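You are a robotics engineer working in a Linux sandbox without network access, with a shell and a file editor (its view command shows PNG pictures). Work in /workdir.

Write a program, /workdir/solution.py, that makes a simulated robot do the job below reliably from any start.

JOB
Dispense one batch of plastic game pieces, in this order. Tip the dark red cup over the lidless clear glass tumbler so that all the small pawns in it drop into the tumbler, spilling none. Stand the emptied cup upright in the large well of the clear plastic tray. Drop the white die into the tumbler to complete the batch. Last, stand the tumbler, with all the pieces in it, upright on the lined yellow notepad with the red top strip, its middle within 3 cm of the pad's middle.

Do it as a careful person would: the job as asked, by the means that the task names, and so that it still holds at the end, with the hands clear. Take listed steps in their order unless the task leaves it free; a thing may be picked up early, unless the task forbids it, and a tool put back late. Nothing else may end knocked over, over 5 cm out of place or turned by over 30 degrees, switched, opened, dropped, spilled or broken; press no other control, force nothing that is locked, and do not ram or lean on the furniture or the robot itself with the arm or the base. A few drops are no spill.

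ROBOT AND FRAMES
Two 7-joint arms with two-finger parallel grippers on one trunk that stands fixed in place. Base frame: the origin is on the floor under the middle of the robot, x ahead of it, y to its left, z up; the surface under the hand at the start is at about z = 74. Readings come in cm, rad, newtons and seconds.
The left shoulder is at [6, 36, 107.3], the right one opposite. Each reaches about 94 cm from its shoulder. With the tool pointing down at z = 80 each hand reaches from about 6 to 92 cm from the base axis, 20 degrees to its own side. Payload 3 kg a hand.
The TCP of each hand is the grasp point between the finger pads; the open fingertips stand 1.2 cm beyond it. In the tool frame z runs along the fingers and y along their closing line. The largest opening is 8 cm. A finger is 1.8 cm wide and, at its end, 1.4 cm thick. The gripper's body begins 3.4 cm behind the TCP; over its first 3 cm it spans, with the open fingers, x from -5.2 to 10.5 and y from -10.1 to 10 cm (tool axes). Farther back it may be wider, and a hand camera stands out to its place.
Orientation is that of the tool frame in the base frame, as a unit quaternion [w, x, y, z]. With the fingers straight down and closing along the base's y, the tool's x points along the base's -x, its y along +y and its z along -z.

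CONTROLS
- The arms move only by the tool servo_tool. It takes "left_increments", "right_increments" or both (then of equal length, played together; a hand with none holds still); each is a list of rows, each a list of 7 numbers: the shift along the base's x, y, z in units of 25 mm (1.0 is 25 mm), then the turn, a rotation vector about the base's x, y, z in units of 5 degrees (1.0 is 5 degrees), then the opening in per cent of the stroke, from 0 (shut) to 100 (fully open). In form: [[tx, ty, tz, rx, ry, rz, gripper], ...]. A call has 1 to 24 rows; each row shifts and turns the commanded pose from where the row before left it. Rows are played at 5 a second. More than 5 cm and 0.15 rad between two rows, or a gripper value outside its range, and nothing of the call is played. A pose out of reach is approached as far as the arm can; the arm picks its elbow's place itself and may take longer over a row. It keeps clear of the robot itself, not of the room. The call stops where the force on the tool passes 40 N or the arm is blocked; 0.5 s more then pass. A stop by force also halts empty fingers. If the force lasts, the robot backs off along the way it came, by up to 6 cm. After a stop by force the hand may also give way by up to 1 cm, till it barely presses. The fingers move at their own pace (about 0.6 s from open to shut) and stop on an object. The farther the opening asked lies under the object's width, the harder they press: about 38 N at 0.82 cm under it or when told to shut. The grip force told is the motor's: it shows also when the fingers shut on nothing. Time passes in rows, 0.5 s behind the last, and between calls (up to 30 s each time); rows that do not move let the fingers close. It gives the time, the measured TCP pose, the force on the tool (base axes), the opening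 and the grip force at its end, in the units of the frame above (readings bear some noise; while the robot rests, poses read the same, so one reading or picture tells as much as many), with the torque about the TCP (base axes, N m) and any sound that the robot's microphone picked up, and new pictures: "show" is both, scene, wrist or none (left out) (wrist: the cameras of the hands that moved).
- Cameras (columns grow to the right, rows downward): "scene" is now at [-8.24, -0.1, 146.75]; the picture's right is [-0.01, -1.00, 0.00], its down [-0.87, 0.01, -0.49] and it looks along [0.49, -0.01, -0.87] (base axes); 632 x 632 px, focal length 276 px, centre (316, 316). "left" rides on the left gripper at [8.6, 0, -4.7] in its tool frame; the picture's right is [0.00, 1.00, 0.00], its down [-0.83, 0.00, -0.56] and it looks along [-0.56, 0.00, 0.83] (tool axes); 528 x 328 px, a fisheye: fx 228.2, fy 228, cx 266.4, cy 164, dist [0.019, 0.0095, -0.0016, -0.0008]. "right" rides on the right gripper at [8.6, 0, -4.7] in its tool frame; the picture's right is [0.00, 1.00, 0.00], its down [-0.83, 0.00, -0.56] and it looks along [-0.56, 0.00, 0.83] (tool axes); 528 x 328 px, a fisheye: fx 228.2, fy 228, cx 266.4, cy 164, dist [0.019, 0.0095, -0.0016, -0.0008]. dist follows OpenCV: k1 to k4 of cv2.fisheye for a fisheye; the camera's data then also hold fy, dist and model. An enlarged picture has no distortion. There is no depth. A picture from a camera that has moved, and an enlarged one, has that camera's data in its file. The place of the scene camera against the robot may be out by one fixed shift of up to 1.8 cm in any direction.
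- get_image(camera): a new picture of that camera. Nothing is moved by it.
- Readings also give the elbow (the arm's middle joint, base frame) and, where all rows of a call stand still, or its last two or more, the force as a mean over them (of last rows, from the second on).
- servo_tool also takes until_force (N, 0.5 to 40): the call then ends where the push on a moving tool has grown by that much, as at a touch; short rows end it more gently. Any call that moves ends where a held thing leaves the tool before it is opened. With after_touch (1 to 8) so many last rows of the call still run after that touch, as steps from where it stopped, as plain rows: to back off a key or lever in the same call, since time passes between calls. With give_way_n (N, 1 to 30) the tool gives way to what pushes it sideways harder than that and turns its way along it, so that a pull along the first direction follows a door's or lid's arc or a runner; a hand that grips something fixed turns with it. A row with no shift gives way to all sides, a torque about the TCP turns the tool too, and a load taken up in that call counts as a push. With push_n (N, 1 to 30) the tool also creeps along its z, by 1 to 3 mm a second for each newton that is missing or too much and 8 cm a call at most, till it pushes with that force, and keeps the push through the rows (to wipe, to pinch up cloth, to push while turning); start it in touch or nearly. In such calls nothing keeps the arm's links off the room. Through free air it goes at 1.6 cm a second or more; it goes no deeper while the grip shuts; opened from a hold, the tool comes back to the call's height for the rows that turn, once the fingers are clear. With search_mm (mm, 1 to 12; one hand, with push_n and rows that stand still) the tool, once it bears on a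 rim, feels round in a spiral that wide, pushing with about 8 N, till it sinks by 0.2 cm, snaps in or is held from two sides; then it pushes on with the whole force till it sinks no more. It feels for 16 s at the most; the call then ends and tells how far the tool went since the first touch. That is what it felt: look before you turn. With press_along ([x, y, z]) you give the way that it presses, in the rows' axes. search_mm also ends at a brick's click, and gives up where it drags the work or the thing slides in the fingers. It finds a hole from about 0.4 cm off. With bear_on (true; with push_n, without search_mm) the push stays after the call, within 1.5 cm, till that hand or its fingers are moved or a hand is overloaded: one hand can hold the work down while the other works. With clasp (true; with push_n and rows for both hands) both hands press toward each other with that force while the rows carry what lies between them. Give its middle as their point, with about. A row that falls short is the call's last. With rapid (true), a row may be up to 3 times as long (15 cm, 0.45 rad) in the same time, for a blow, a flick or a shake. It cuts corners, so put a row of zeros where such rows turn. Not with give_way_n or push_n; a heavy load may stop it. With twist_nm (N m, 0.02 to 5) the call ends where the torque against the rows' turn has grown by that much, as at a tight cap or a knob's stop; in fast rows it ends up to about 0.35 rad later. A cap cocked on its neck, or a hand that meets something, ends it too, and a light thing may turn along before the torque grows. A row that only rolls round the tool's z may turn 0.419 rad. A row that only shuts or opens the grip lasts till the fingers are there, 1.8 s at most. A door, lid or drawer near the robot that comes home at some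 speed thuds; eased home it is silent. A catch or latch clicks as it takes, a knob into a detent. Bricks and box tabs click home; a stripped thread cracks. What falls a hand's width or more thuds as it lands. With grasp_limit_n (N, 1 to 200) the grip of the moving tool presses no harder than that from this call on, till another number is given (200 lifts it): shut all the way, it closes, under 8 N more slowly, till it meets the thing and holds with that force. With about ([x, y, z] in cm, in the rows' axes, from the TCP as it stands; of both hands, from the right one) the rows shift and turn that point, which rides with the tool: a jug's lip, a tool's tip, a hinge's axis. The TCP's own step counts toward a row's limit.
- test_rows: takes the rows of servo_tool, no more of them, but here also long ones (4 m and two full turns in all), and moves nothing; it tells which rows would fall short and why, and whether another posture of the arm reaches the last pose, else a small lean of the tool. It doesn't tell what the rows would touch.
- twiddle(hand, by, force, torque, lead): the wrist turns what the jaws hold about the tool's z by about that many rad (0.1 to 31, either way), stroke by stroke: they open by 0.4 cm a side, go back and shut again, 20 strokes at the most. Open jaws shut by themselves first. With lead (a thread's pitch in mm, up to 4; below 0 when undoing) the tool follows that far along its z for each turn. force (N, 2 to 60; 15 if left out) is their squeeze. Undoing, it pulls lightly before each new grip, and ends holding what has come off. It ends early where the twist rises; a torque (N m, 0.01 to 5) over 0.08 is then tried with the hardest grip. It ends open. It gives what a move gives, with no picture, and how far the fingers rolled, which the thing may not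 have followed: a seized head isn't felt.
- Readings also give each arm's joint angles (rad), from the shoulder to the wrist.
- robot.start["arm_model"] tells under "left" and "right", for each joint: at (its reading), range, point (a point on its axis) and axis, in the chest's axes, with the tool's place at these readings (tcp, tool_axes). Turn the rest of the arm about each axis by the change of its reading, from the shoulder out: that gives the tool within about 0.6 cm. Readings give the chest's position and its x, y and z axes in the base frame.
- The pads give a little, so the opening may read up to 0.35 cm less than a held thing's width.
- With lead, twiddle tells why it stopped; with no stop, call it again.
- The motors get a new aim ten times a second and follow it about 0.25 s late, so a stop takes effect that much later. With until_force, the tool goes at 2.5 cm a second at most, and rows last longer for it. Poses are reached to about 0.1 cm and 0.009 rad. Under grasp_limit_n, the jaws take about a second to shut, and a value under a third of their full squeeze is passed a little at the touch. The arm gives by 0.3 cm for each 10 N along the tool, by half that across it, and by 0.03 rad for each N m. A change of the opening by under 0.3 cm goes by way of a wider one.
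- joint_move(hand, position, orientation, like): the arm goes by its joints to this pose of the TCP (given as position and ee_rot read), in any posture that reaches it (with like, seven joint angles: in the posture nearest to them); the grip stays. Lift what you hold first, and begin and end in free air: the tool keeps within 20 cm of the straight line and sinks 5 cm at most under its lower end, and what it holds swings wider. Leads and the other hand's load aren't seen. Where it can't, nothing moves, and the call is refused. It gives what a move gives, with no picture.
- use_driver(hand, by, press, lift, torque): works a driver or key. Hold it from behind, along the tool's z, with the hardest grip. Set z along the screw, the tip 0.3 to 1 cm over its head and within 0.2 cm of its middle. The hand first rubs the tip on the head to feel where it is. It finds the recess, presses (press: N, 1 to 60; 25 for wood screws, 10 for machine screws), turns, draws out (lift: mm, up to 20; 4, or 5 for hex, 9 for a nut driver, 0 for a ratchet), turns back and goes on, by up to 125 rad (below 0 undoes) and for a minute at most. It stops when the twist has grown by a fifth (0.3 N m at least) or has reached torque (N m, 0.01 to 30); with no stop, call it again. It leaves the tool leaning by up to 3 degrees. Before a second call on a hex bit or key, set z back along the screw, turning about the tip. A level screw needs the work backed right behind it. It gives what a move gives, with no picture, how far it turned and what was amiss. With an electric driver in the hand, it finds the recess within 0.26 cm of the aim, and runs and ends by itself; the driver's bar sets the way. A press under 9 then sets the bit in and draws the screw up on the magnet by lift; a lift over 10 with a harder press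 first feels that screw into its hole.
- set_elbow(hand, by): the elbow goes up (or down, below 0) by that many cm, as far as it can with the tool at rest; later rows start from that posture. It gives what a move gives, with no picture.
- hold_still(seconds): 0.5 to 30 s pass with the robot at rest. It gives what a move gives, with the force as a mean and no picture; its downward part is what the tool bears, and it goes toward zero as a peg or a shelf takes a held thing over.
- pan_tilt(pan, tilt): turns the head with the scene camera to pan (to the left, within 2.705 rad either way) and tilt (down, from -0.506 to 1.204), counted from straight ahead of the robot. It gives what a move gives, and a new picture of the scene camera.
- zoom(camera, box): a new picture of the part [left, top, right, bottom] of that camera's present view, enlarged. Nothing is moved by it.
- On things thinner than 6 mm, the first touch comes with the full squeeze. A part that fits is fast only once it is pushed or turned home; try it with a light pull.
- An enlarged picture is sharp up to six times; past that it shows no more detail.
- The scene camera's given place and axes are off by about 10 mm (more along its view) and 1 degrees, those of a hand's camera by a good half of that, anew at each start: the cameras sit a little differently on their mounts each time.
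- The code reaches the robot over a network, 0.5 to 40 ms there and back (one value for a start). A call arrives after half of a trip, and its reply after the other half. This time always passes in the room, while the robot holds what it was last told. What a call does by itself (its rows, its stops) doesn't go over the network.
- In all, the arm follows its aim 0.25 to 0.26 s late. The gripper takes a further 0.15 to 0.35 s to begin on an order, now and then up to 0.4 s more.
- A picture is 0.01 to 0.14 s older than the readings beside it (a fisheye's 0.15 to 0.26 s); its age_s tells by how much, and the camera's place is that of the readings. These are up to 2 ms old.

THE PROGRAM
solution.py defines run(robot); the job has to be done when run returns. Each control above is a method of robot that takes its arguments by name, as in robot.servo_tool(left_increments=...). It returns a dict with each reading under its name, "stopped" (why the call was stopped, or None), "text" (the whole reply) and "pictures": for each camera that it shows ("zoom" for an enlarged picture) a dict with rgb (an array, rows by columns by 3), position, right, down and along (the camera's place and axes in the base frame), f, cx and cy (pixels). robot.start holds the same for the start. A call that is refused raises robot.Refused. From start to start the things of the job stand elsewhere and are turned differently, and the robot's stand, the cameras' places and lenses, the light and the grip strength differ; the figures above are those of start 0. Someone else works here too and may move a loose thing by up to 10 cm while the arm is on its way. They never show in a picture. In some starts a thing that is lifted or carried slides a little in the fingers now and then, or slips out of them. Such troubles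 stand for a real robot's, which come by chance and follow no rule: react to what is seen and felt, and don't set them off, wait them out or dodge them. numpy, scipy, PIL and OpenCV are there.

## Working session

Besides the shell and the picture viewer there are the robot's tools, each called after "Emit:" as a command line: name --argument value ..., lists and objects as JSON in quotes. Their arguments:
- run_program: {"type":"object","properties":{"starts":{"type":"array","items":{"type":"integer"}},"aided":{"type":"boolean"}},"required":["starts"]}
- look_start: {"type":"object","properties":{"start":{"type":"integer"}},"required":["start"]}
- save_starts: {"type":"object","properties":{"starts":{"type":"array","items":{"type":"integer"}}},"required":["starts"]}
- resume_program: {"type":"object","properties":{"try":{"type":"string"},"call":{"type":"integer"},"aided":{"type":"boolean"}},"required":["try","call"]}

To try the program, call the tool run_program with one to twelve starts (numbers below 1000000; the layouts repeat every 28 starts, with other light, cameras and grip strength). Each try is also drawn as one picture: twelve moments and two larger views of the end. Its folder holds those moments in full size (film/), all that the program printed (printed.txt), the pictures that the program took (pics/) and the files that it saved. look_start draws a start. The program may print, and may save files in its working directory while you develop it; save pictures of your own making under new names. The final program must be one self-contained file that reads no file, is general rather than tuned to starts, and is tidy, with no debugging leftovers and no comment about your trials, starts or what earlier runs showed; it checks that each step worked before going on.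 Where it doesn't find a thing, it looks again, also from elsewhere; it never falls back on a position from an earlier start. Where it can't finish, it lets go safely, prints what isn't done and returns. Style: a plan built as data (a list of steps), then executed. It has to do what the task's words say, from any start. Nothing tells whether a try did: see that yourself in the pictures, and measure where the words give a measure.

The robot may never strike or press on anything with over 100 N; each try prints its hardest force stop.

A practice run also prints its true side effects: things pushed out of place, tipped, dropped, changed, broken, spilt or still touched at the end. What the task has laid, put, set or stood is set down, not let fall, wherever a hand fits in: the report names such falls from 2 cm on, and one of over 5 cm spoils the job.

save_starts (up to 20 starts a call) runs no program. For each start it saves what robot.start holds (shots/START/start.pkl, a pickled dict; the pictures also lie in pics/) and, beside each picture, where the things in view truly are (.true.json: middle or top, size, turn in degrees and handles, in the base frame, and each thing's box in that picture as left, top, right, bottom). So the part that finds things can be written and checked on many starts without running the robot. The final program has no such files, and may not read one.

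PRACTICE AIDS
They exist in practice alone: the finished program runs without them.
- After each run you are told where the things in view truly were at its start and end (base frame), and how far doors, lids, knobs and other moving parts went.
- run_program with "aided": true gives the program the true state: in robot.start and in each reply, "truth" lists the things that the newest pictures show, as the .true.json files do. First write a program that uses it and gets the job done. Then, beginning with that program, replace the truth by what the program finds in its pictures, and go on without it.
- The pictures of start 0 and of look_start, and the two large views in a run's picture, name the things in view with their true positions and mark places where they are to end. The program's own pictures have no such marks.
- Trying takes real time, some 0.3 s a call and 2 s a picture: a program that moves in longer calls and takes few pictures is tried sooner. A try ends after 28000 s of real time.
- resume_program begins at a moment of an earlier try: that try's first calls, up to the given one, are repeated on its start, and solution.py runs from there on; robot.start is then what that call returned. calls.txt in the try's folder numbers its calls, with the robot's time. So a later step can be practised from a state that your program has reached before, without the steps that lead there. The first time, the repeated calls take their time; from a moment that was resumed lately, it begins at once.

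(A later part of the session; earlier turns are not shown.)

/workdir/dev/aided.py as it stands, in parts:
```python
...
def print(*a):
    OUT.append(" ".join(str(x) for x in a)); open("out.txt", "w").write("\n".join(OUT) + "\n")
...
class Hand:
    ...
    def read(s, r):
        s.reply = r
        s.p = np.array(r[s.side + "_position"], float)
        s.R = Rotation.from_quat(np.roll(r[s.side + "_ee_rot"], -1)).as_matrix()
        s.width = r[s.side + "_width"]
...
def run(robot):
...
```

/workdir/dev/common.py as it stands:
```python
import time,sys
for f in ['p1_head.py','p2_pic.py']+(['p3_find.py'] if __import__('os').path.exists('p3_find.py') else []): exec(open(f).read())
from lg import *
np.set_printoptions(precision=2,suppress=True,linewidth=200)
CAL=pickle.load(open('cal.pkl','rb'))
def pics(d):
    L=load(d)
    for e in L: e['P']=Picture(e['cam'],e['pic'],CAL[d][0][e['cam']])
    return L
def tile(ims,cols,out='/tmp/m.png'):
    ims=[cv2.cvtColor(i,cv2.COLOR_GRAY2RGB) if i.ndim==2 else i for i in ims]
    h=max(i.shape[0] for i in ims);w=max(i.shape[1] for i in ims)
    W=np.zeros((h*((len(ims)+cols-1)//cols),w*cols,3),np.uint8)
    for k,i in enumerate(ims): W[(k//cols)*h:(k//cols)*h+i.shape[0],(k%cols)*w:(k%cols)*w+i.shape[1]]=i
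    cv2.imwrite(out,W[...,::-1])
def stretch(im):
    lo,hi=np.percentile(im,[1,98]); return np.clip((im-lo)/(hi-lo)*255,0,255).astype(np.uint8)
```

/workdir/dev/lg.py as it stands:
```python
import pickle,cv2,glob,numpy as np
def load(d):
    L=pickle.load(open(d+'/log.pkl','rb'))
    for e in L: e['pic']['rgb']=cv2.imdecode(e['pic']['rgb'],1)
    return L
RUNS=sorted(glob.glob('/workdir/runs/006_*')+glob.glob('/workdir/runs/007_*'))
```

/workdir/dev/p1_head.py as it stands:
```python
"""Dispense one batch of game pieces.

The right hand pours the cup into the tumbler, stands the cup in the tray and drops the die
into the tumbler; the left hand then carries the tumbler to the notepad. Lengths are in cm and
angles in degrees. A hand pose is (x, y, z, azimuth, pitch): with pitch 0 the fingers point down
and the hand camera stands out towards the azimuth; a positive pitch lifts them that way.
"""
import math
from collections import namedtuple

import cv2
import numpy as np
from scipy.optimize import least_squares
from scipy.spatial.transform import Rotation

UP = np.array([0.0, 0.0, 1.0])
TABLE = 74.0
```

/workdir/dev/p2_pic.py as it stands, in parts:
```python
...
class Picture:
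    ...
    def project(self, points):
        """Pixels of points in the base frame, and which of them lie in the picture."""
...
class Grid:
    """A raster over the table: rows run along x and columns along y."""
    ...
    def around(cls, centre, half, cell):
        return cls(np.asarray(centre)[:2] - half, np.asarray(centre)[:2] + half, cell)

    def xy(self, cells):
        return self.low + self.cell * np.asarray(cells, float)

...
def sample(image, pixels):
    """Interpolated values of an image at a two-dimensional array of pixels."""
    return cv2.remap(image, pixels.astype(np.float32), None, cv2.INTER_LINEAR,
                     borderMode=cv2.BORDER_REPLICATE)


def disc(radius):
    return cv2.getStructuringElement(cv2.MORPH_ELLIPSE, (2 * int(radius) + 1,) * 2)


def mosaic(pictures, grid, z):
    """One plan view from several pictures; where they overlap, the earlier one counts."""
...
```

View /tmp/m.png

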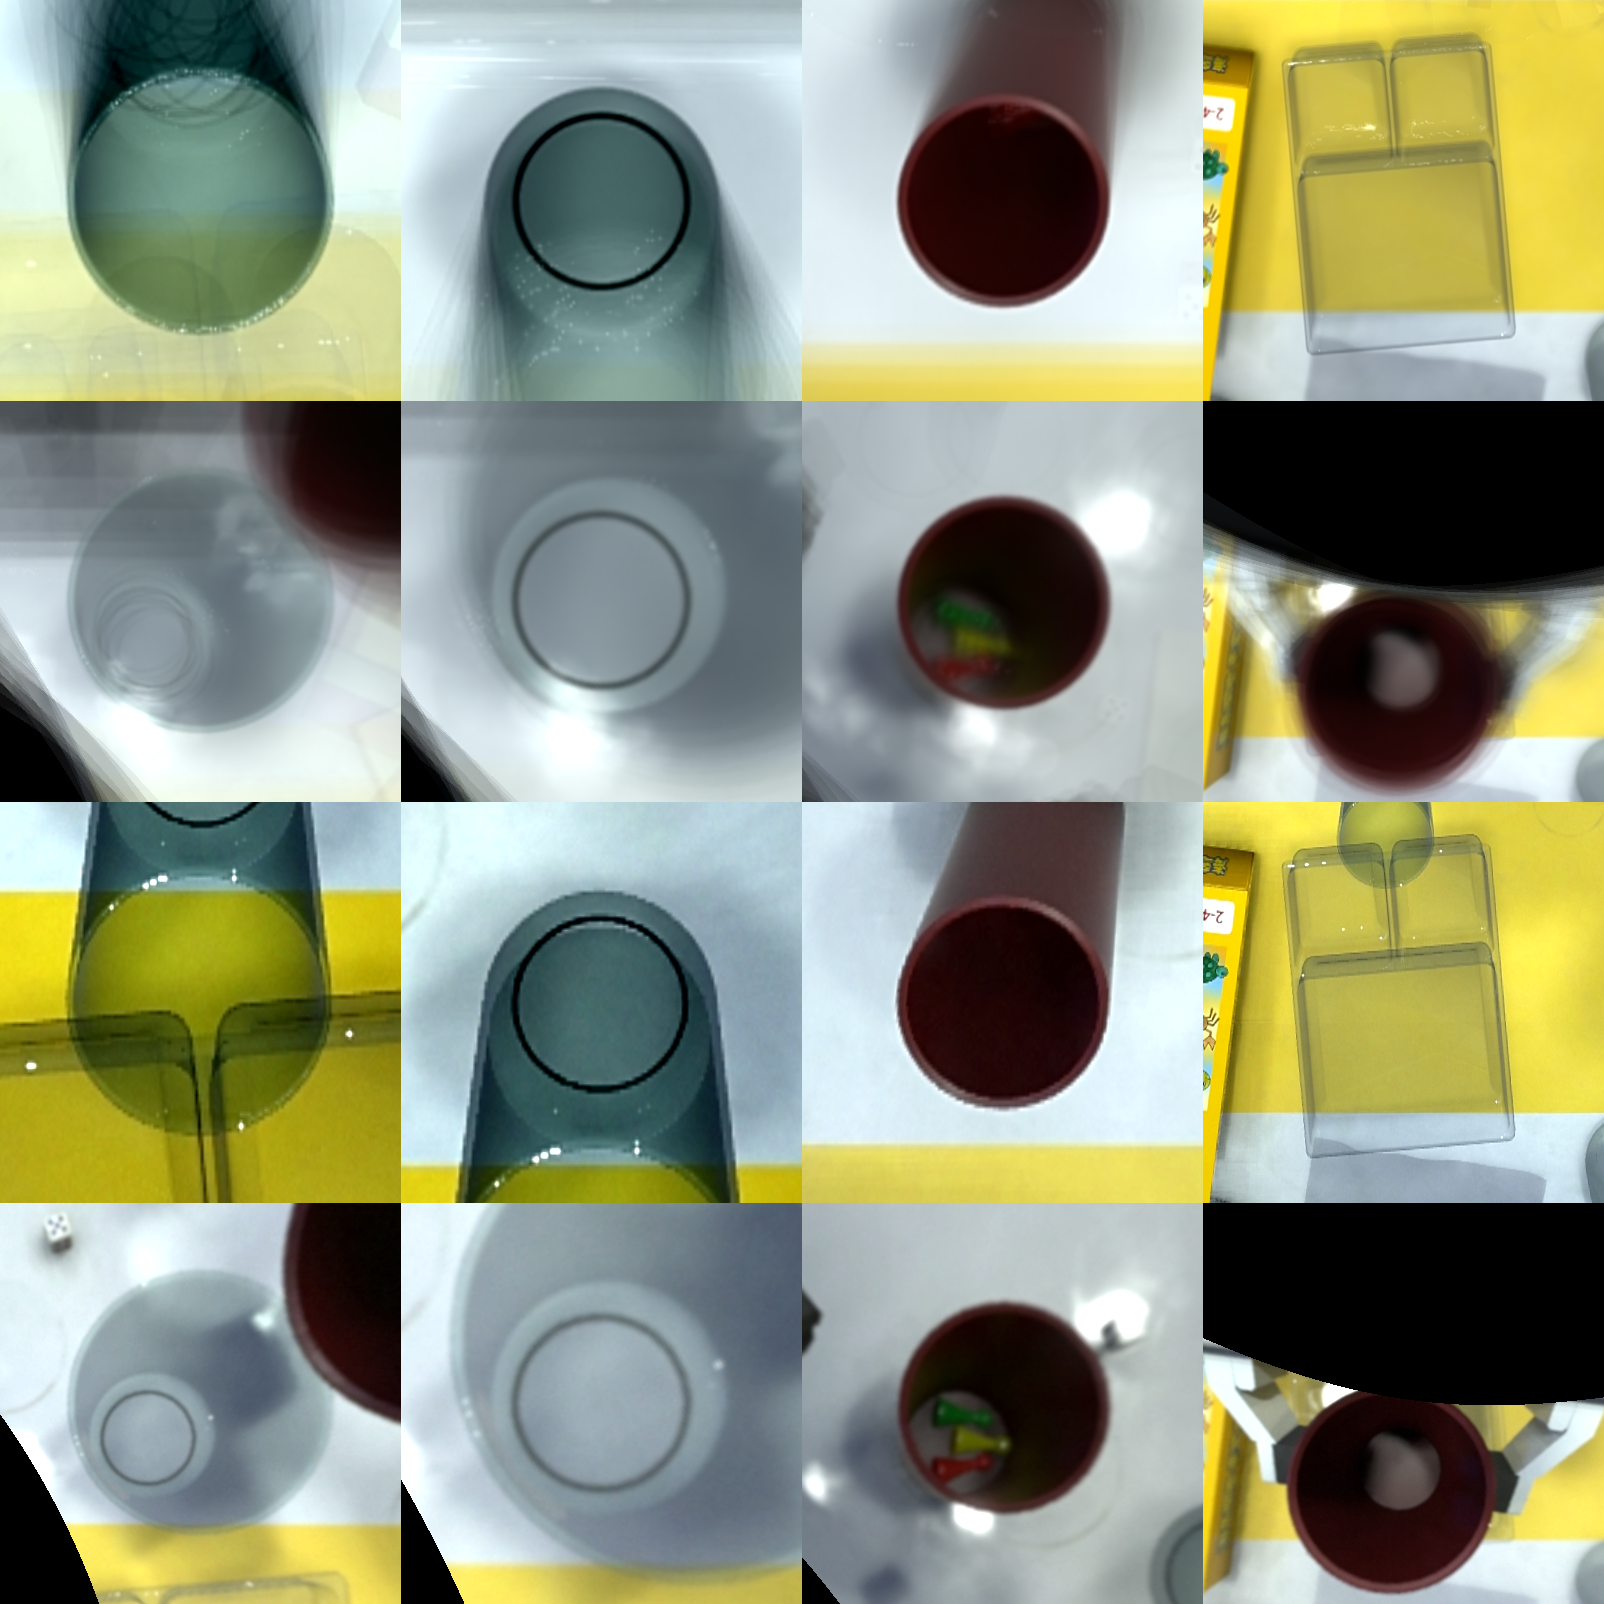

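```bash
cd /workdir/dev; cat > t2.py <<'E'
exec(open('common.py').read())
def turned(ps,c,yaw,hx,hy,cell,z):
    u,v=np.meshgrid(np.arange(-hx,hx+1e-6,cell),np.arange(-hy,hy+1e-6,cell),indexing='ij')
    a=np.radians(yaw); P=np.dstack([c[0]+u*np.cos(a)-v*np.sin(a),c[1]+u*np.sin(a)+v*np.cos(a),np.full(u.shape,z)])
    out=np.zeros((*u.shape,3),np.uint8); val=np.zeros(u.shape,bool)
    for p in ps:
        px,s=p.project(P); im=sample(p.rgb,px); out[s&~val]=im[s&~val]; val|=s
    return out
ims=[];tr=[];pads=[];dies=[]
for d in RUNS:
    L=pics(d); T=L[7]['truth']
    tiles=[e['P'] for e in L if e['tag']=='tile']; tiles=[tiles[i] for i in (1,0,2,3,4)]
    if d==RUNS[0]: print({k:{a:b for a,b in v.items() if a in('size','yaw')} for k,v in T.items() if k in('notepad','large tray well','die') or 'tray' in k})
    p=turned(tiles,T['notepad']['c'],T['notepad']['yaw'],10,10,0.075,74.8); pads.append(p)
    w=T['large tray well']
    tr.append(turned([tiles[3],tiles[4],tiles[0]],w['c'],5,22,13,0.05,76.6))
    dies.append(mosaic([L[12]['P']],Grid.around(T['die']['c'],2,0.03),75.3)[0])
    dies.append(mosaic(tiles,Grid.around(T['die']['c'],2,0.03),75.3)[0])
    dies.append(mosaic([L[28]['P']],Grid.around(T['die']['c'],2,0.03),75.3)[0])
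    dies.append(mosaic([L[27]['P']],Grid.around(T['die']['c'],2,0.03),75.3)[0])
tile(pads,6,'/tmp/a.png'); tile(dies,12,'/tmp/b.png'); tile([stretch(np.mean(tr,0)),tr[0],tr[5]],3,'/tmp/c.png')
a,b=cv2.imread('/tmp/a.png'),cv2.imread('/tmp/b.png'); w=min(a.shape[1],b.shape[1]); cv2.imwrite('/tmp/m.png',np.vstack([a[:,:w],b[:,:w]]))
E
python t2.py
```

```text
{'large tray well': {'size': [17.2, 14.8], 'yaw': -85.0}, 'die': {'size': [1.3, 1.3, 1.3], 'yaw': 61.0}, 'notepad': {'size': [10.5, 14.8, 0.8], 'yaw': -72.0}, 'clear game tray': {'size': [18.6, 26.2, 2.6], 'yaw': -85.0}}
```

View /tmp/m.png

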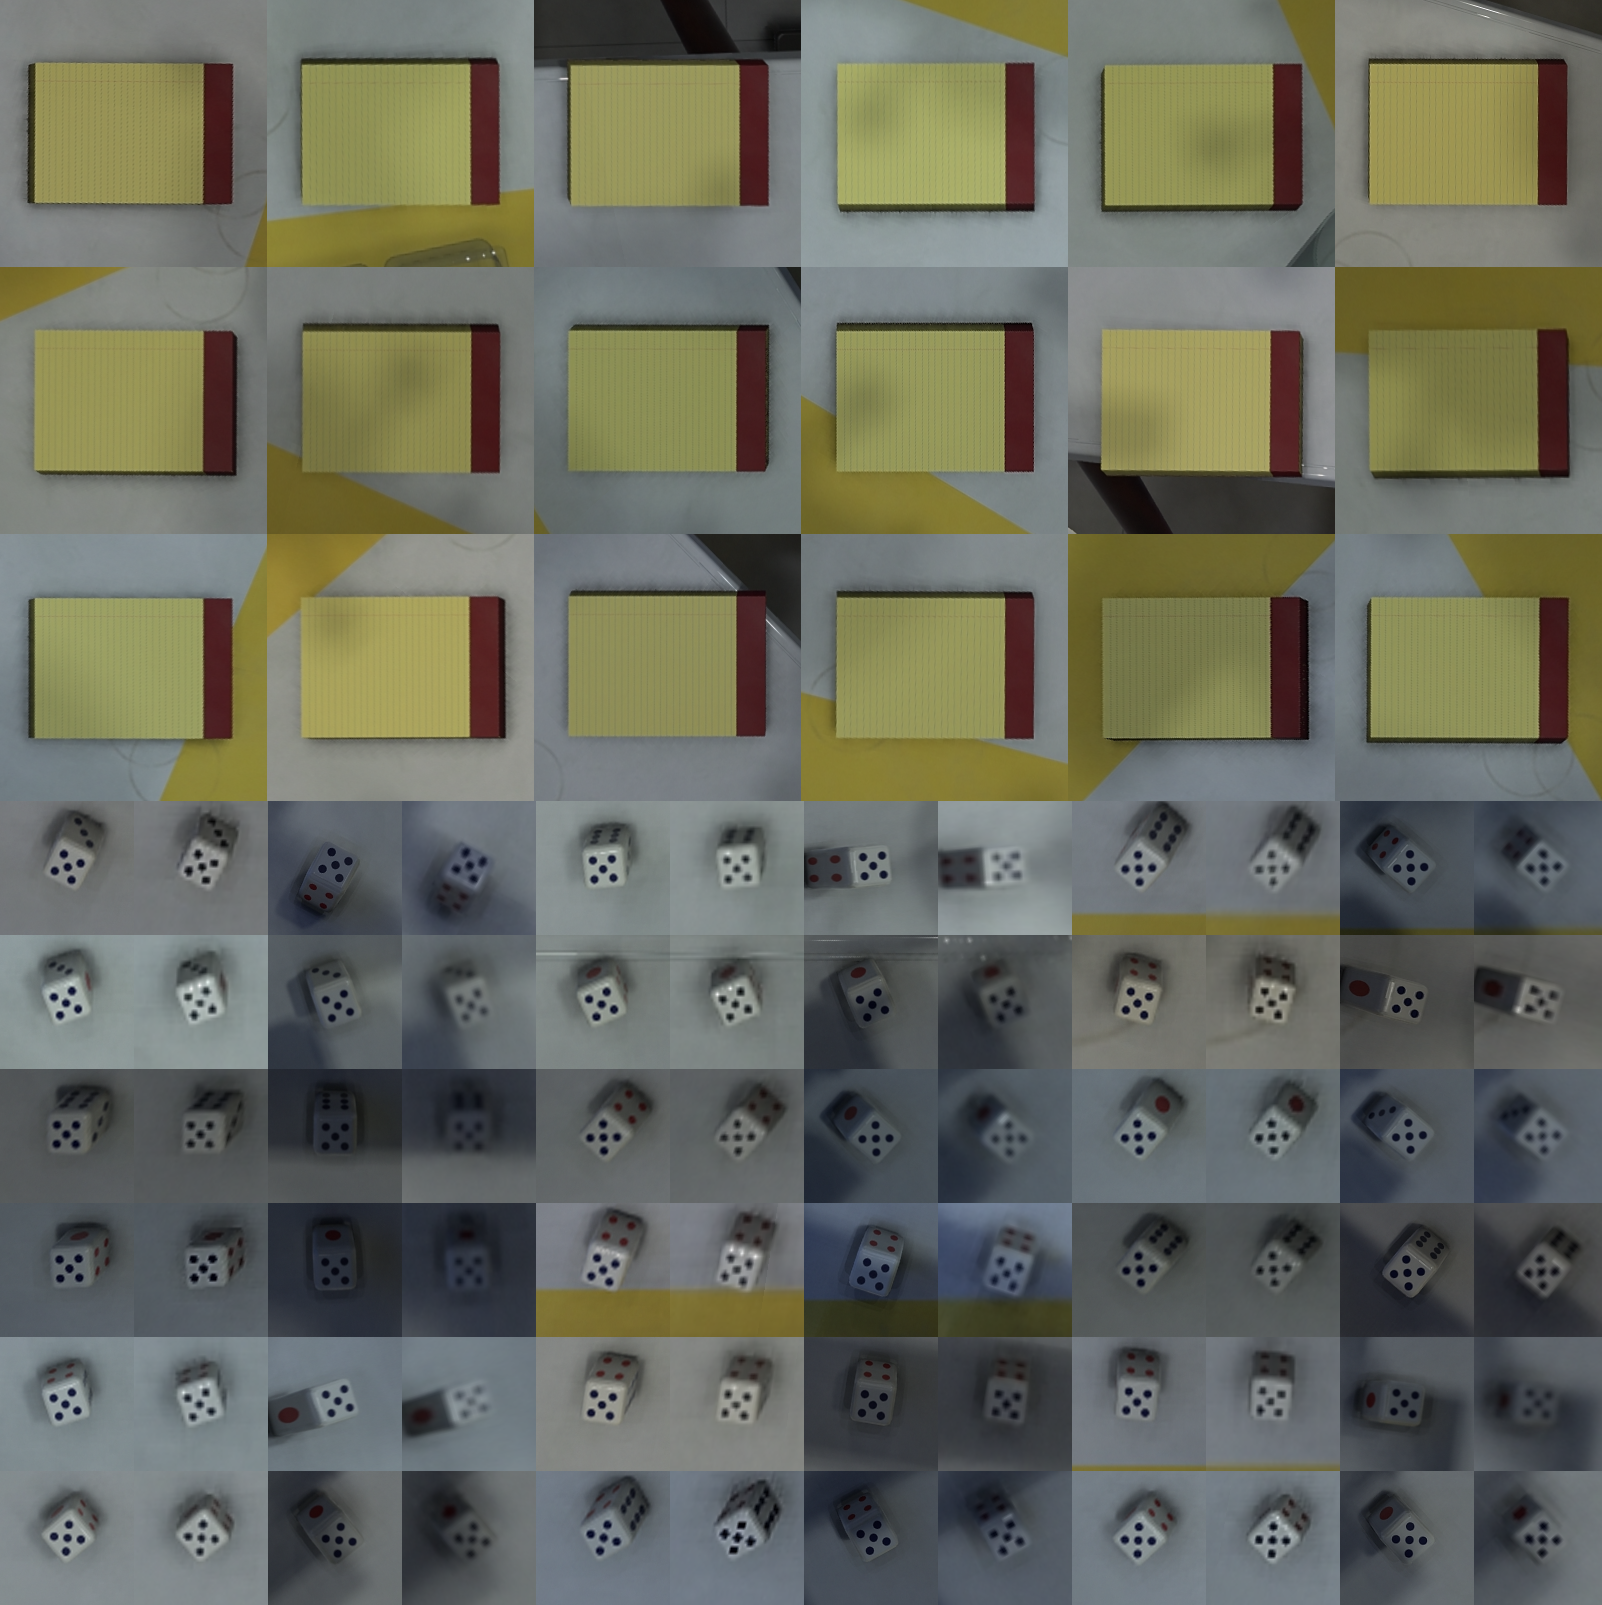

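View /tmp/c.png

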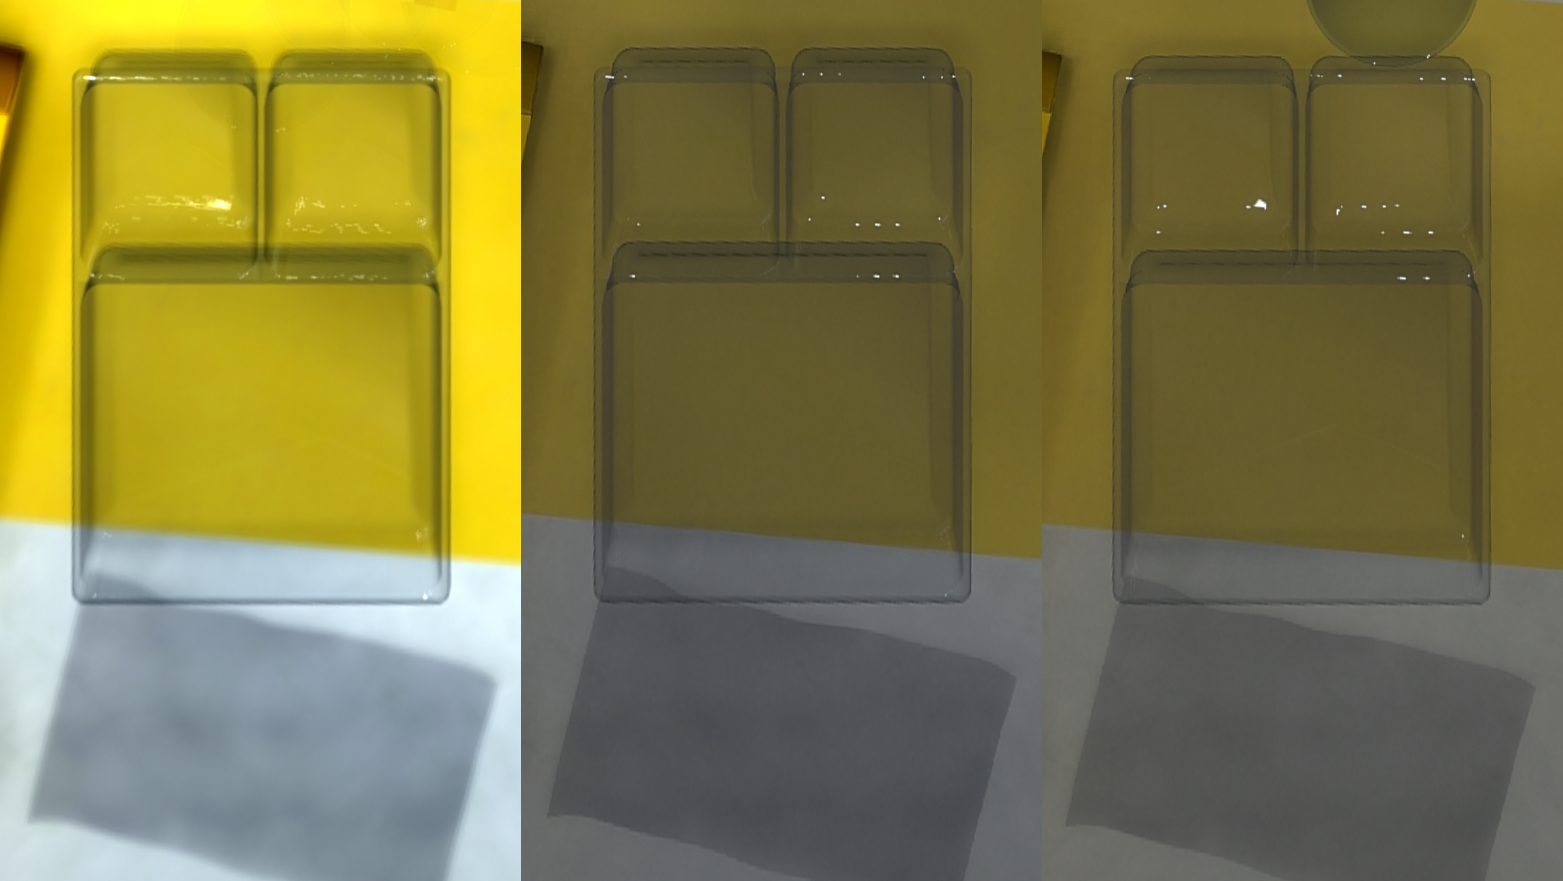

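```bash
cd /workdir/dev; cat > t3.py <<'E'
exec(open('common.py').read())
ims=[]
def gam(im): return (255*(im/255.)**0.7).astype(np.uint8)
for d in RUNS[::3]:
    L=pics(d)
    for k,name,z,half in [(17,'dice cup',74.8,5),(22,'tumbler',75.6,5),(26,'tumbler',75.6,5),(33,'tumbler',75.6,5),(35,'tumbler',75.6,5),(40,'tumbler',76.4,5),(25,'dice cup',81.9,6)]:
        e=L[k]; ims.append(gam(mosaic([e['P']],Grid.around(e['truth'][name]['c'],half,half/100),z)[0]))
    for k in (23,): ims.append(gam(cv2.resize(L[k]['P'].rgb[:,100:428],(201,201))))
tile(ims,8)
E
python t3.py
```

```text
(no output)
```

View /tmp/m.png

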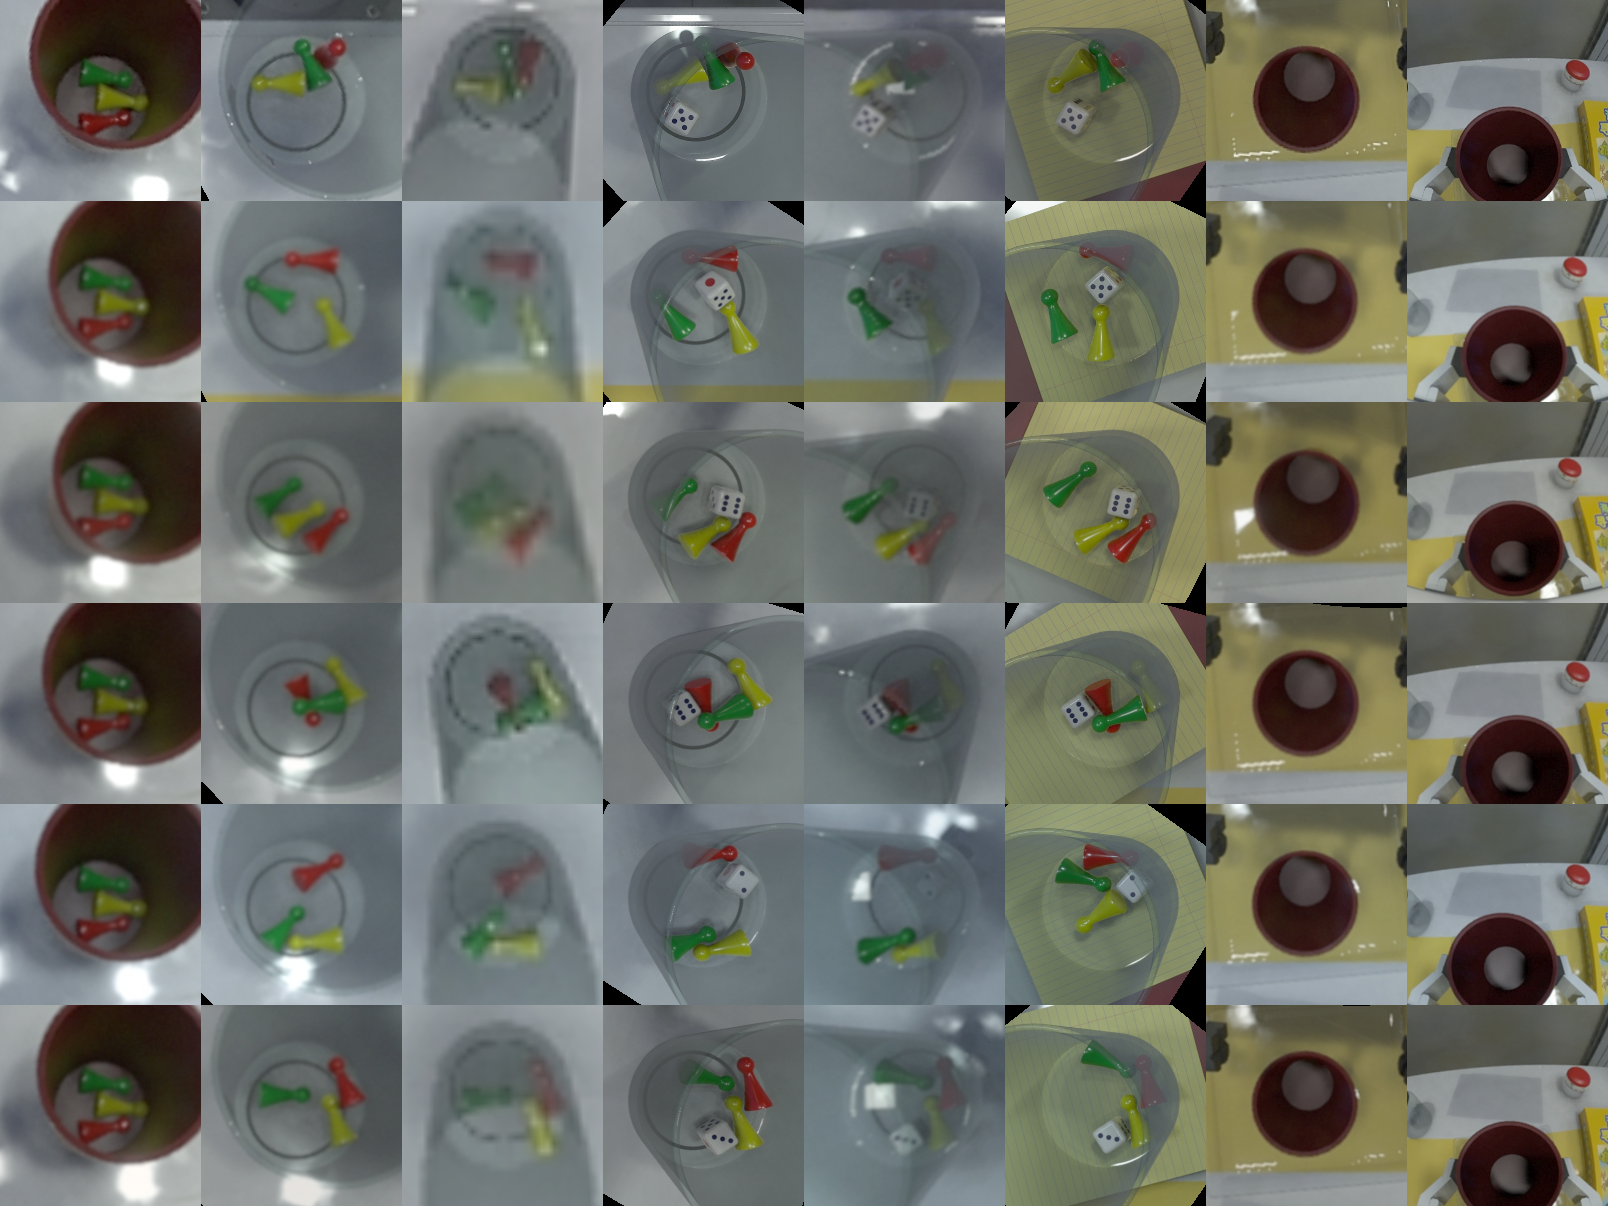

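```bash
cd /workdir/dev; cat > p3_find.py <<'E'


# ---------------------------------------------------------------- pattern matching

CUP_RADIUS, CUP_HEIGHT = 3.2, 7.5
GLASS_RADIUS, GLASS_FOOT, GLASS_HEIGHT = 4.0, 3.5, 9.2
PAD_LENGTH, PAD_WIDTH, PAD_STRIP, PAD_HEIGHT = 14.8, 10.5, 2.2, 0.8
TRAY_HEIGHT, TRAY_FLOOR = 2.6, 0.4
DIE_SIZE = 1.3

Found = namedtuple("Found", "xy turn scores")
Cue = namedtuple("Cue", "field points weights")


def edges(rgb, seen, cell, blur):
    """Edge strength from 0 to 1, as a complex number that has twice the angle of the normal."""
    level = np.log(cv2.GaussianBlur(rgb.astype(np.float32), (0, 0), blur / cell) + 8)
    down, across = (cv2.Sobel(level, cv2.CV_32F, *order, scale=1 / (8 * cell)) for order in ((0, 1), (1, 0)))
    energy = (down ** 2 + across ** 2).sum(2)
    field = ((down ** 2 - across ** 2) + 2j * down * across).sum(2)
    valid = cv2.erode(seen.astype(np.uint8), disc(3 * blur / cell + 1)) > 0
    faint = 2 * np.median(energy[valid]) + 1e-3 if valid.any() else 1.0
    return field * valid / (cv2.dilate(energy, disc(3 * blur / cell)) + faint)


def dark_marks(rgb, cell, width):
    """By what share things narrower than the width are darker than their surroundings."""
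    grey = cv2.GaussianBlur(rgb[..., 1].astype(np.float32), (0, 0), 0.1 * width / cell) + 4
    return 1 - grey / cv2.morphologyEx(grey, cv2.MORPH_CLOSE, disc(width / 2 / cell))


def colours(rgb):
    """Red, green and blue as shares of their sum."""
    smooth = cv2.GaussianBlur(rgb.astype(np.float32), (0, 0), 1) + 1
    return np.moveaxis(smooth / smooth.sum(2, keepdims=True), 2, 0)


def ring(radius):
    return radius * np.exp(2j * np.pi * np.arange(160) / 160)


def patch(low, high):
    """Points that fill the rectangle between two corners; points of a plane are complex numbers."""
    return (np.arange(low.real, high.real, 0.3)[:, None] + 1j * np.arange(low.imag, high.imag, 0.3)).ravel()


def area_cue(mask, points):
    return Cue(mask.astype(np.float32), points, np.full(len(points), 1 / len(points)))


def ring_cue(field, *radii):
    points = np.concatenate([ring(radius) for radius in radii])
    return Cue(field, points, np.exp(-2j * np.angle(points)) / len(points))


def line_cue(field, lines):
    runs = [np.linspace(a, b, int(abs(b - a) / 0.2)) for a, b in lines]
    weights = np.concatenate([np.full(len(run), -np.exp(-2j * np.angle(run[-1] - run[0]))) for run in runs])
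    return Cue(field, np.concatenate(runs), weights / len(weights))


def turned(cue, turn, cell):
    """A cue's points in cells, and its weights, for a pattern turned by that many degrees."""
    spin = np.exp(1j * math.radians(turn))
    return cue.points * spin / cell, cue.weights / spin ** 2 if np.iscomplexobj(cue.field) else cue.weights


def score_map(cue, turn, cell):
    """How well the cue fits with its origin at each cell."""
    points, weights = turned(cue, turn, cell)
    half = int(np.abs(points).max()) + 1
    kernel = np.zeros((2 * half + 1,) * 2, np.complex64)
    np.add.at(kernel, (np.rint(points.real).astype(int) + half, np.rint(points.imag).astype(int) + half), weights)
    parts = [(cue.field.real, kernel.real)]
    if np.iscomplexobj(cue.field):
        parts.append((cue.field.imag, -kernel.imag))
    return sum(cv2.filter2D(np.ascontiguousarray(field, np.float32), -1, np.ascontiguousarray(weight),
                            borderType=cv2.BORDER_CONSTANT) for field, weight in parts)


def best_fit(grid, cues, turn_step=360):
    """The place and turn at which the cues together fit best, with the score of each."""
    def scores(fit):
        for cue in cues:
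            points, weights = turned(cue, fit[2], grid.cell)
            values = map_coordinates(cue.field, [fit[0] + points.real, fit[1] + points.imag], order=1)
            yield float((values @ weights).real)

    peaks = []
    for turn in range(0, 360, turn_step):
        total = sum(score_map(cue, turn, grid.cell) for cue in cues)
        peaks.append((total.max(), *np.unravel_index(total.argmax(), total.shape), turn))
    start = np.array(max(peaks)[1:], float)
    steps = np.diag([1, 1, turn_step / 2])[:2 if turn_step == 360 else 3]
    shift = minimize(lambda s: -sum(scores(start + s @ steps)), np.zeros(len(steps)), method="Nelder-Mead",
                     options={"initial_simplex": np.vstack([np.eye(len(steps)), -np.ones(len(steps))]) / 2,
                              "xatol": 0.05, "fatol": 1e-3}).x
    fit = start + shift @ steps
    return Found(grid.xy(fit[:2]), fit[2], list(scores(fit)))


# ---------------------------------------------------------------- the things of the job

def find_tumbler(pictures, low, high, floor=TABLE):
    grid = Grid(np.subtract(low, 5), np.add(high, 5), 0.08)
    top, foot = mosaic(pictures, grid, floor + GLASS_HEIGHT), mosaic(pictures, grid, floor)
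    marks = np.clip(dark_marks(foot[0], grid.cell, 0.7) / 0.15, 0, 1) * foot[1]
    contact = Cue(marks, np.r_[ring(2.57), ring(2.1), ring(3.0)], np.repeat([1, -0.5, -0.5], 160) / 320)
    return best_fit(grid, [ring_cue(edges(*top, grid.cell, 0.12), GLASS_RADIUS),
                           ring_cue(edges(*foot, grid.cell, 0.12), GLASS_FOOT), contact])


def dark_red(rgb):
    red, green, _ = colours(rgb)
    return (red > 0.42) & (red > 1.5 * green)


def find_cup(pictures, low, high, floor=TABLE):
    grid = Grid(np.subtract(low, 4), np.add(high, 4), 0.08)
    rgb, seen = mosaic(pictures, grid, floor + CUP_HEIGHT)
    return best_fit(grid, [ring_cue(edges(rgb, seen, grid.cell, 0.12), CUP_RADIUS),
                           area_cue(dark_red(rgb) & seen, ring(CUP_RADIUS - 0.2))])


def find_pad(pictures, low, high):
    """The pad's middle; its turn points to the strip."""
    grid = Grid(np.subtract(low, 10), np.add(high, 10), 0.2)
    rgb, seen = mosaic(pictures, grid, TABLE + PAD_HEIGHT)
    red, green, blue = colours(rgb)
    paper = (blue > 0.17) & (blue < 0.28) & (red < 1.25 * green) & seen
    x, y = PAD_LENGTH / 2, PAD_WIDTH / 2
    corners = [complex(-x, -y), complex(x, -y), complex(x, y), complex(-x, y)]
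    lines = [*zip(corners, np.roll(corners, 1)), (complex(x - PAD_STRIP, -y), complex(x - PAD_STRIP, y))]
    return best_fit(grid, [line_cue(edges(rgb, seen, grid.cell, 0.25), lines),
                           area_cue(paper, patch(complex(-x, -y), complex(x - PAD_STRIP, y))),
                           area_cue(dark_red(rgb) & seen, patch(complex(x - PAD_STRIP, -y), complex(x, y)))], 6)


def find_well(pictures, low, high):
    """The middle of the tray's large well; its turn points away from the two small wells."""
    grid = Grid(np.subtract(low, 20), np.add(high, 20), 0.2)
    field = edges(*mosaic(pictures, grid, TABLE + TRAY_HEIGHT), grid.cell, 0.2)
    sides = [(complex(-17.5, y), complex(7.5, y)) for y in (-9.35, 9.35)]
    ends = [(complex(x, -8), complex(x, 8)) for x in (-17.85, 8.1)]
    dividers = [(-7.85 - 8j, -7.85 + 8j), *((complex(-17, y), complex(-9, y)) for y in (-0.4, 0.4))]
    return best_fit(grid, [line_cue(field, lines) for lines in (sides, ends, dividers)], 3)
E
sed -i 's/^from scipy.optimize import least_squares$/from scipy.ndimage import map_coordinates\nfrom scipy.optimize import least_squares, minimize/' p1_head.py
cat > t4.py <<'E'
exec(open('common.py').read())
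LOW,HIGH=(20,-55),(90,55)
for d in RUNS:
    L=pics(d); T=L[7]['truth']
    tiles=[e['P'] for e in L if e['tag']=='tile']; tiles=[tiles[i] for i in (1,0,2,3,4)]
    out=[d[-4:]]
    for f,n in [(find_tumbler,'tumbler'),(find_cup,'dice cup'),(find_pad,'notepad'),(find_well,'large tray well')]:
        t=time.time(); r=f(tiles,LOW,HIGH); t=time.time()-t
        out+=['|%.2f'%np.linalg.norm(r.xy-T[n]['c'][:2]),np.array(r.scores),'%.0f'%r.turn if f==find_well else '','%.1fs'%t]
    print(*out,flush=True)
E
python t4.py
```

```text
rt11 |0.04 [0.45 0.47 0.48]  1.9s |0.30 [0.48 0.97]  0.9s |0.07 [0.74 0.99 0.81]  3.7s |0.12 [0.58 0.47 0.42] 5 9.7s
rt17 |0.09 [0.44 0.53 0.49]  1.9s |0.13 [0.49 0.88]  0.9s |0.05 [0.65 0.99 0.75]  3.6s |1.64 [0.59 0.33 0.51] 5 13.6s
art2 |0.15 [0.59 0.5  0.49]  2.3s |0.26 [0.49 0.95]  1.2s |0.14 [0.71 0.99 0.81]  5.2s |1.94 [0.6  0.35 0.46] 5 14.9s
rt21 |0.11 [0.38 0.46 0.48]  3.6s |0.17 [0.49 0.85]  2.0s |0.08 [0.75 0.98 0.78]  8.4s |0.15 [0.65 0.32 0.43] 5 18.6s
rt22 |0.17 [0.43 0.48 0.48]  5.1s |0.13 [0.5  0.88]  2.0s |0.14 [0.73 0.99 0.8 ]  6.0s |0.15 [0.6  0.4  0.52] 4 14.9s
rt27 |0.10 [0.36 0.48 0.48]  3.6s |0.08 [0.52 0.99]  2.0s |0.04 [0.73 0.98 0.84]  5.7s |0.08 [0.55 0.43 0.48] 4 17.1s
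rt29 |0.05 [0.44 0.46 0.49]  3.2s |0.20 [0.49 0.91]  1.4s |0.15 [0.69 0.98 0.9 ]  5.1s |1.68 [0.64 0.31 0.44] 5 14.4s
rt31 |0.10 [0.58 0.47 0.49]  2.9s |0.19 [0.49 0.94]  1.5s |0.05 [0.7  0.99 0.81]  5.6s |0.21 [0.68 0.42 0.42] 5 15.5s
rt32 |0.13 [0.4  0.51 0.48]  3.1s |0.14 [0.49 0.89]  2.0s |0.02 [0.73 0.97 0.82]  5.7s |0.16 [0.6  0.4  0.43] 4 16.2s
rt33 |0.07 [0.5  0.45 0.48]  3.1s |0.21 [0.51 0.88]  1.8s |0.01 [0.7  0.98 0.81]  7.0s |0.16 [0.54 0.4  0.54] 4 16.4s
rt34 |0.05 [0.48 0.49 0.49]  3.9s |0.22 [0.5  0.94]  2.7s |0.05 [0.69 0.98 0.86]  9.6s |0.21 [0.64 0.42 0.48] 4 16.4s
rt35 |0.09 [0.51 0.5  0.48]  3.5s |0.19 [0.49 0.9 ]  1.5s |0.05 [0.73 0.99 0.86]  5.3s |0.20 [0.63 0.43 0.51] 4 17.7s
rt36 |0.06 [0.51 0.48 0.48]  5.5s |0.10 [0.5  0.88]  2.6s |0.04 [0.73 0.98 0.78]  9.3s |0.10 [0.62 0.44 0.48] 4 26.1s
rt37 |0.11 [0.48 0.49 0.48]  4.8s |0.14 [0.49 0.93]  2.3s |0.18 [0.62 0.97 0.96]  6.2s |0.12 [0.66 0.44 0.42] 5 20.6s
rt38 |0.05 [0.42 0.49 0.48]  4.2s |0.23 [0.5  0.93]  1.6s |0.13 [0.75 0.95 0.81]  5.9s |0.05 [0.59 0.46 0.43] 5 14.5s
rt40 |0.07 [0.51 0.51 0.49]  2.5s |0.13 [0.5  0.92]  1.2s |0.03 [0.71 0.99 0.78]  4.7s |0.03 [0.57 0.5  0.52] 5 13.1s
rt41 |0.07 [0.56 0.48 0.48]  2.2s |0.16 [0.51 0.88]  1.1s |0.08 [0.62 0.98 0.9 ]  4.1s |0.13 [0.55 0.45 0.44] 4 11.9s
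rt42 |0.11 [0.49 0.5  0.48]  2.3s |0.11 [0.5  0.88]  1.1s |0.07 [0.72 0.99 0.83]  4.3s |0.14 [0.58 0.38 0.41] 5 11.6s
```

```bash
cd /workdir/dev; python - <<'E'
s=open('p3_find.py').read()
a=s.index('def edges('); b=s.index('def dark_marks')
s=s[:a]+'''def edges(rgb, seen, cell, blur):
    """Edge strength from 0 to 1, as a complex number that has twice the angle of the normal."""
    level = np.sqrt(cv2.GaussianBlur(rgb.astype(np.float32), (0, 0), blur / cell))
    down, across = (cv2.Sobel(level, cv2.CV_32F, *order) for order in ((0, 1), (1, 0)))
    energy = (down ** 2 + across ** 2).sum(2)
    field = ((down ** 2 - across ** 2) + 2j * down * across).sum(2)
    valid = cv2.erode(seen.astype(np.uint8), disc(3 * blur / cell + 1)) > 0
    faint = 2 * np.median(energy[valid]) + 1e-3 if valid.any() else 1.0
    return field * valid / (cv2.dilate(energy, disc(3 * blur / cell)) + faint)


'''+s[b:]
a=s.index('def score_map('); b=s.index('# ---------------------------------------------------------------- the things')
s=s[:a]+'''def best_fit(grid, cues, turn_step=360):
    """The place and turn at which the cues together fit best, with the score of each."""
    size = [fft.next_fast_len(n) for n in grid.shape]
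    spectra = [fft.fft2(cue.field.astype(np.complex64), size) for cue in cues]

    def peak(turn):
        total = 0
        for cue, spectrum in zip(cues, spectra):
            points, weights = turned(cue, turn, grid.cell)
            kernel = np.zeros(size, np.complex64)
            np.add.at(kernel, tuple(-np.rint([points.real, points.imag]).astype(int)), weights)
            total = total + spectrum * fft.fft2(kernel)
        total = fft.ifft2(total).real
        return total.max(), *np.unravel_index(total.argmax(), size), turn

    def scores(fit):
        for cue in cues:
            points, weights = turned(cue, fit[2], grid.cell)
            values = map_coordinates(cue.field, [fit[0] + points.real, fit[1] + points.imag], order=1)
            yield float((values @ weights).real)

    start = np.array(max(map(peak, range(0, 360, turn_step)))[1:], float)
    steps = np.diag([1, 1, turn_step / 2])[:2 if turn_step == 360 else 3]
    simplex = np.vstack([np.eye(len(steps)), -np.ones(len(steps))]) / 2
    shift = minimize(lambda s: -sum(scores(start + s @ steps)), np.zeros(len(steps)), method="Nelder-Mead",
                     options={"initial_simplex": simplex, "xatol": 0.05, "fatol": 1e-3}).x
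    fit = start + shift @ steps
    return Found(grid.xy(fit[:2]), fit[2], list(scores(fit)))


'''+s[b:]
s=s.replace("ring_cue(edges(rgb, seen, grid.cell, 0.12), CUP_RADIUS),","ring_cue(edges(rgb, seen, grid.cell, 0.08), CUP_RADIUS, CUP_RADIUS - 0.3),")
s=s.replace("ring(CUP_RADIUS - 0.2))])","ring(CUP_RADIUS - 0.3))])")
s=s.replace("np.add(high, 10), 0.2)","np.add(high, 10), 0.25)")
a=s.index('def find_well(')
s=s[:a]+'''def find_well(pictures, low, high):
    """The middle of the tray's large well; its turn points away from the two small wells."""
    grid = Grid(np.subtract(low, 20), np.add(high, 20), 0.25)
    rim, floor = (edges(*mosaic(pictures, grid, TABLE + z), grid.cell, 0.22) for z in (TRAY_HEIGHT, 0.15))
    sides = [(complex(-17.5, y), complex(7.5, y)) for y in (-9.35, 9.35)]
    across = [(complex(x, -8), complex(x, 8)) for x in (-17.85, -7.85, 8.1)]
    divider = [(complex(-17, y), complex(-9, y)) for y in (-0.4, 0.4)]
    feet = [(complex(x, -7), complex(x, 7)) for x in (-17.4, -7.4)] + [(complex(-6, y), complex(6, y)) for y in (-8.3, 8.3)]
    return best_fit(grid, [line_cue(rim, sides), line_cue(rim, across + divider), line_cue(floor, feet)], 3)
'''
open('p3_find.py','w').write(s)
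E
sed -i 's/^from scipy.ndimage/from scipy import fft\nfrom scipy.ndimage/' p1_head.py
cat > t5.py <<'E'
exec(open('common.py').read())
exec(open('t2.py').read().split('\n',1)[1].split('ims=[]')[0])
# mean edge fields in the tray frame, from head and from wrists
acc={}
for d in RUNS:
    L=pics(d); T=L[7]['truth']
    tiles=[e['P'] for e in L if e['tag']=='tile']
    w=T['large tray well']['c']
    for nm,ps in [('head',[tiles[3],tiles[4],tiles[0]]),('w5',[L[5]['P']]),('w15',[L[15]['P']])]:
      for z in (76.6,74.15):
        im=turned(ps,w,5,22,13,0.1,z)
        f=edges(im,im.sum(2)>0,0.1,0.2); acc.setdefault((nm,z),[]).append(f)
ims=[]
for k,v in acc.items():
    m=np.mean(v,0); ims.append((np.clip(np.dstack([m.real,-m.real,0*m.real]),0,1)*255).astype(np.uint8))
    pu=m.real[:,60:110].mean(1)*0.5+m.real[:,150:200].mean(1)*0.5; pv=-m.real[160:280].mean(0); ps=-m.real[60:120].mean(0)
    pk=lambda p,o:[(round(i*0.1-o,1),round(float(p[i]),2)) for i in range(1,len(p)-1) if p[i]>p[i-1] and p[i]>p[i+1] and p[i]>0.15]
    print(k,'u',pk(pu,22),'v',pk(pv,13),'vs',pk(ps,13))
tile(ims,6)
E
sed -i 's/def turned(ps/def turned2(ps/; s/=turned(/=turned2(/; s/(turned(/(turned2(/' t2.py; sed -i 's/im=turned(/im=turned2(/' t5.py; python t5.py
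```

```text
('head', 76.6) u [(-20.6, 0.42), (-19.5, 0.68), (-18.4, 0.3), (-17.8, 0.62), (-11.4, 0.22), (-10.9, 0.17), (-9.7, 0.68), (-8.8, 0.37), (-7.8, 0.78), (4.5, 0.32), (5.5, 0.37), (7.8, 0.44), (8.3, 0.56), (9.6, 0.15), (20.3, 0.16)] v [(-12.3, 0.24), (-9.4, 0.79), (-8.2, 0.48), (-7.2, 0.22), (7.5, 0.3), (8.5, 0.39), (9.1, 0.59), (9.5, 0.77)] vs [(-12.6, 0.52), (-10.4, 0.19), (-9.4, 0.73), (-9.0, 0.8), (-8.3, 0.59), (-7.2, 0.18), (-1.4, 0.28), (-0.5, 0.55), (0.2, 0.3), (0.7, 0.69), (7.5, 0.24), (8.5, 0.48), (9.1, 0.74), (9.5, 0.7)]
('head', 74.15) u [(-21.6, 0.36), (-20.8, 0.33), (-18.3, 0.56), (-17.3, 0.88), (-16.3, 0.38), (-15.5, 0.42), (-8.8, 0.25), (-8.2, 0.24), (-7.2, 0.85), (-6.3, 0.63), (-5.2, 0.5), (7.2, 0.27), (7.6, 0.36), (8.5, 0.44), (11.1, 0.39), (11.5, 0.37), (12.8, 0.18)] v [(-12.6, 0.3), (-12.0, 0.25), (-9.9, 0.74), (-8.7, 0.73), (-7.6, 0.42), (7.5, 0.46), (8.7, 0.52), (9.3, 0.65), (9.6, 0.68)] vs [(-12.6, 0.52), (-9.9, 0.53), (-9.5, 0.51), (-8.7, 0.71), (-7.6, 0.33), (-1.7, 0.41), (-0.7, 0.52), (0.1, 0.27), (0.6, 0.71), (1.6, 0.24), (7.5, 0.37), (8.7, 0.55), (9.3, 0.64)]
('w5', 76.6) u [(-21.6, 0.27), (-21.3, 0.27), (-18.4, 0.52), (-17.9, 0.2), (-9.5, 0.18), (-8.8, 0.19), (-7.8, 0.33)] v [(9.5, 0.16)] vs [(-11.4, 0.45), (-9.5, 0.27), (-7.5, 0.17), (-0.4, 0.29), (0.2, 0.32), (0.9, 0.24), (8.7, 0.4), (9.1, 0.32), (9.5, 0.6)]
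('w5', 74.15) u [(-21.5, 0.34), (-20.7, 0.35), (-17.7, 0.39), (-8.4, 0.26), (-7.4, 0.28), (-6.4, 0.27)] v [(-8.8, 0.15), (8.7, 0.18), (9.6, 0.22)] vs [(-12.6, 0.52), (-11.2, 0.15), (-10.8, 0.22), (-8.9, 0.29), (-0.7, 0.41), (-0.2, 0.23), (0.0, 0.22), (0.5, 0.44), (8.7, 0.46), (9.6, 0.49)]
('w15', 76.6) u [(-21.0, 0.22), (-18.3, 0.27), (-17.9, 0.31), (-17.4, 0.16), (-8.7, 0.23), (-7.7, 0.23), (6.5, 0.27), (8.3, 0.44), (9.3, 0.16), (21.3, 0.15)] v [(-9.5, 0.55)] vs [(-12.6, 0.37), (-9.5, 0.63), (-9.0, 0.2), (-8.7, 0.2), (-1.3, 0.2), (-0.9, 0.23), (-0.5, 0.24), (0.3, 0.35)]
('w15', 74.15) u [(-21.5, 0.37), (-18.3, 0.35), (-17.4, 0.24), (-8.4, 0.38), (-7.1, 0.24), (7.7, 0.27), (8.4, 0.3), (9.8, 0.2), (10.3, 0.26), (11.2, 0.18), (12.8, 0.16)] v [(-12.6, 0.17), (-9.1, 0.5)] vs [(-12.6, 0.4), (-9.0, 0.43), (-1.5, 0.18), (-0.2, 0.37), (0.3, 0.22), (0.6, 0.32), (1.4, 0.27)]
```

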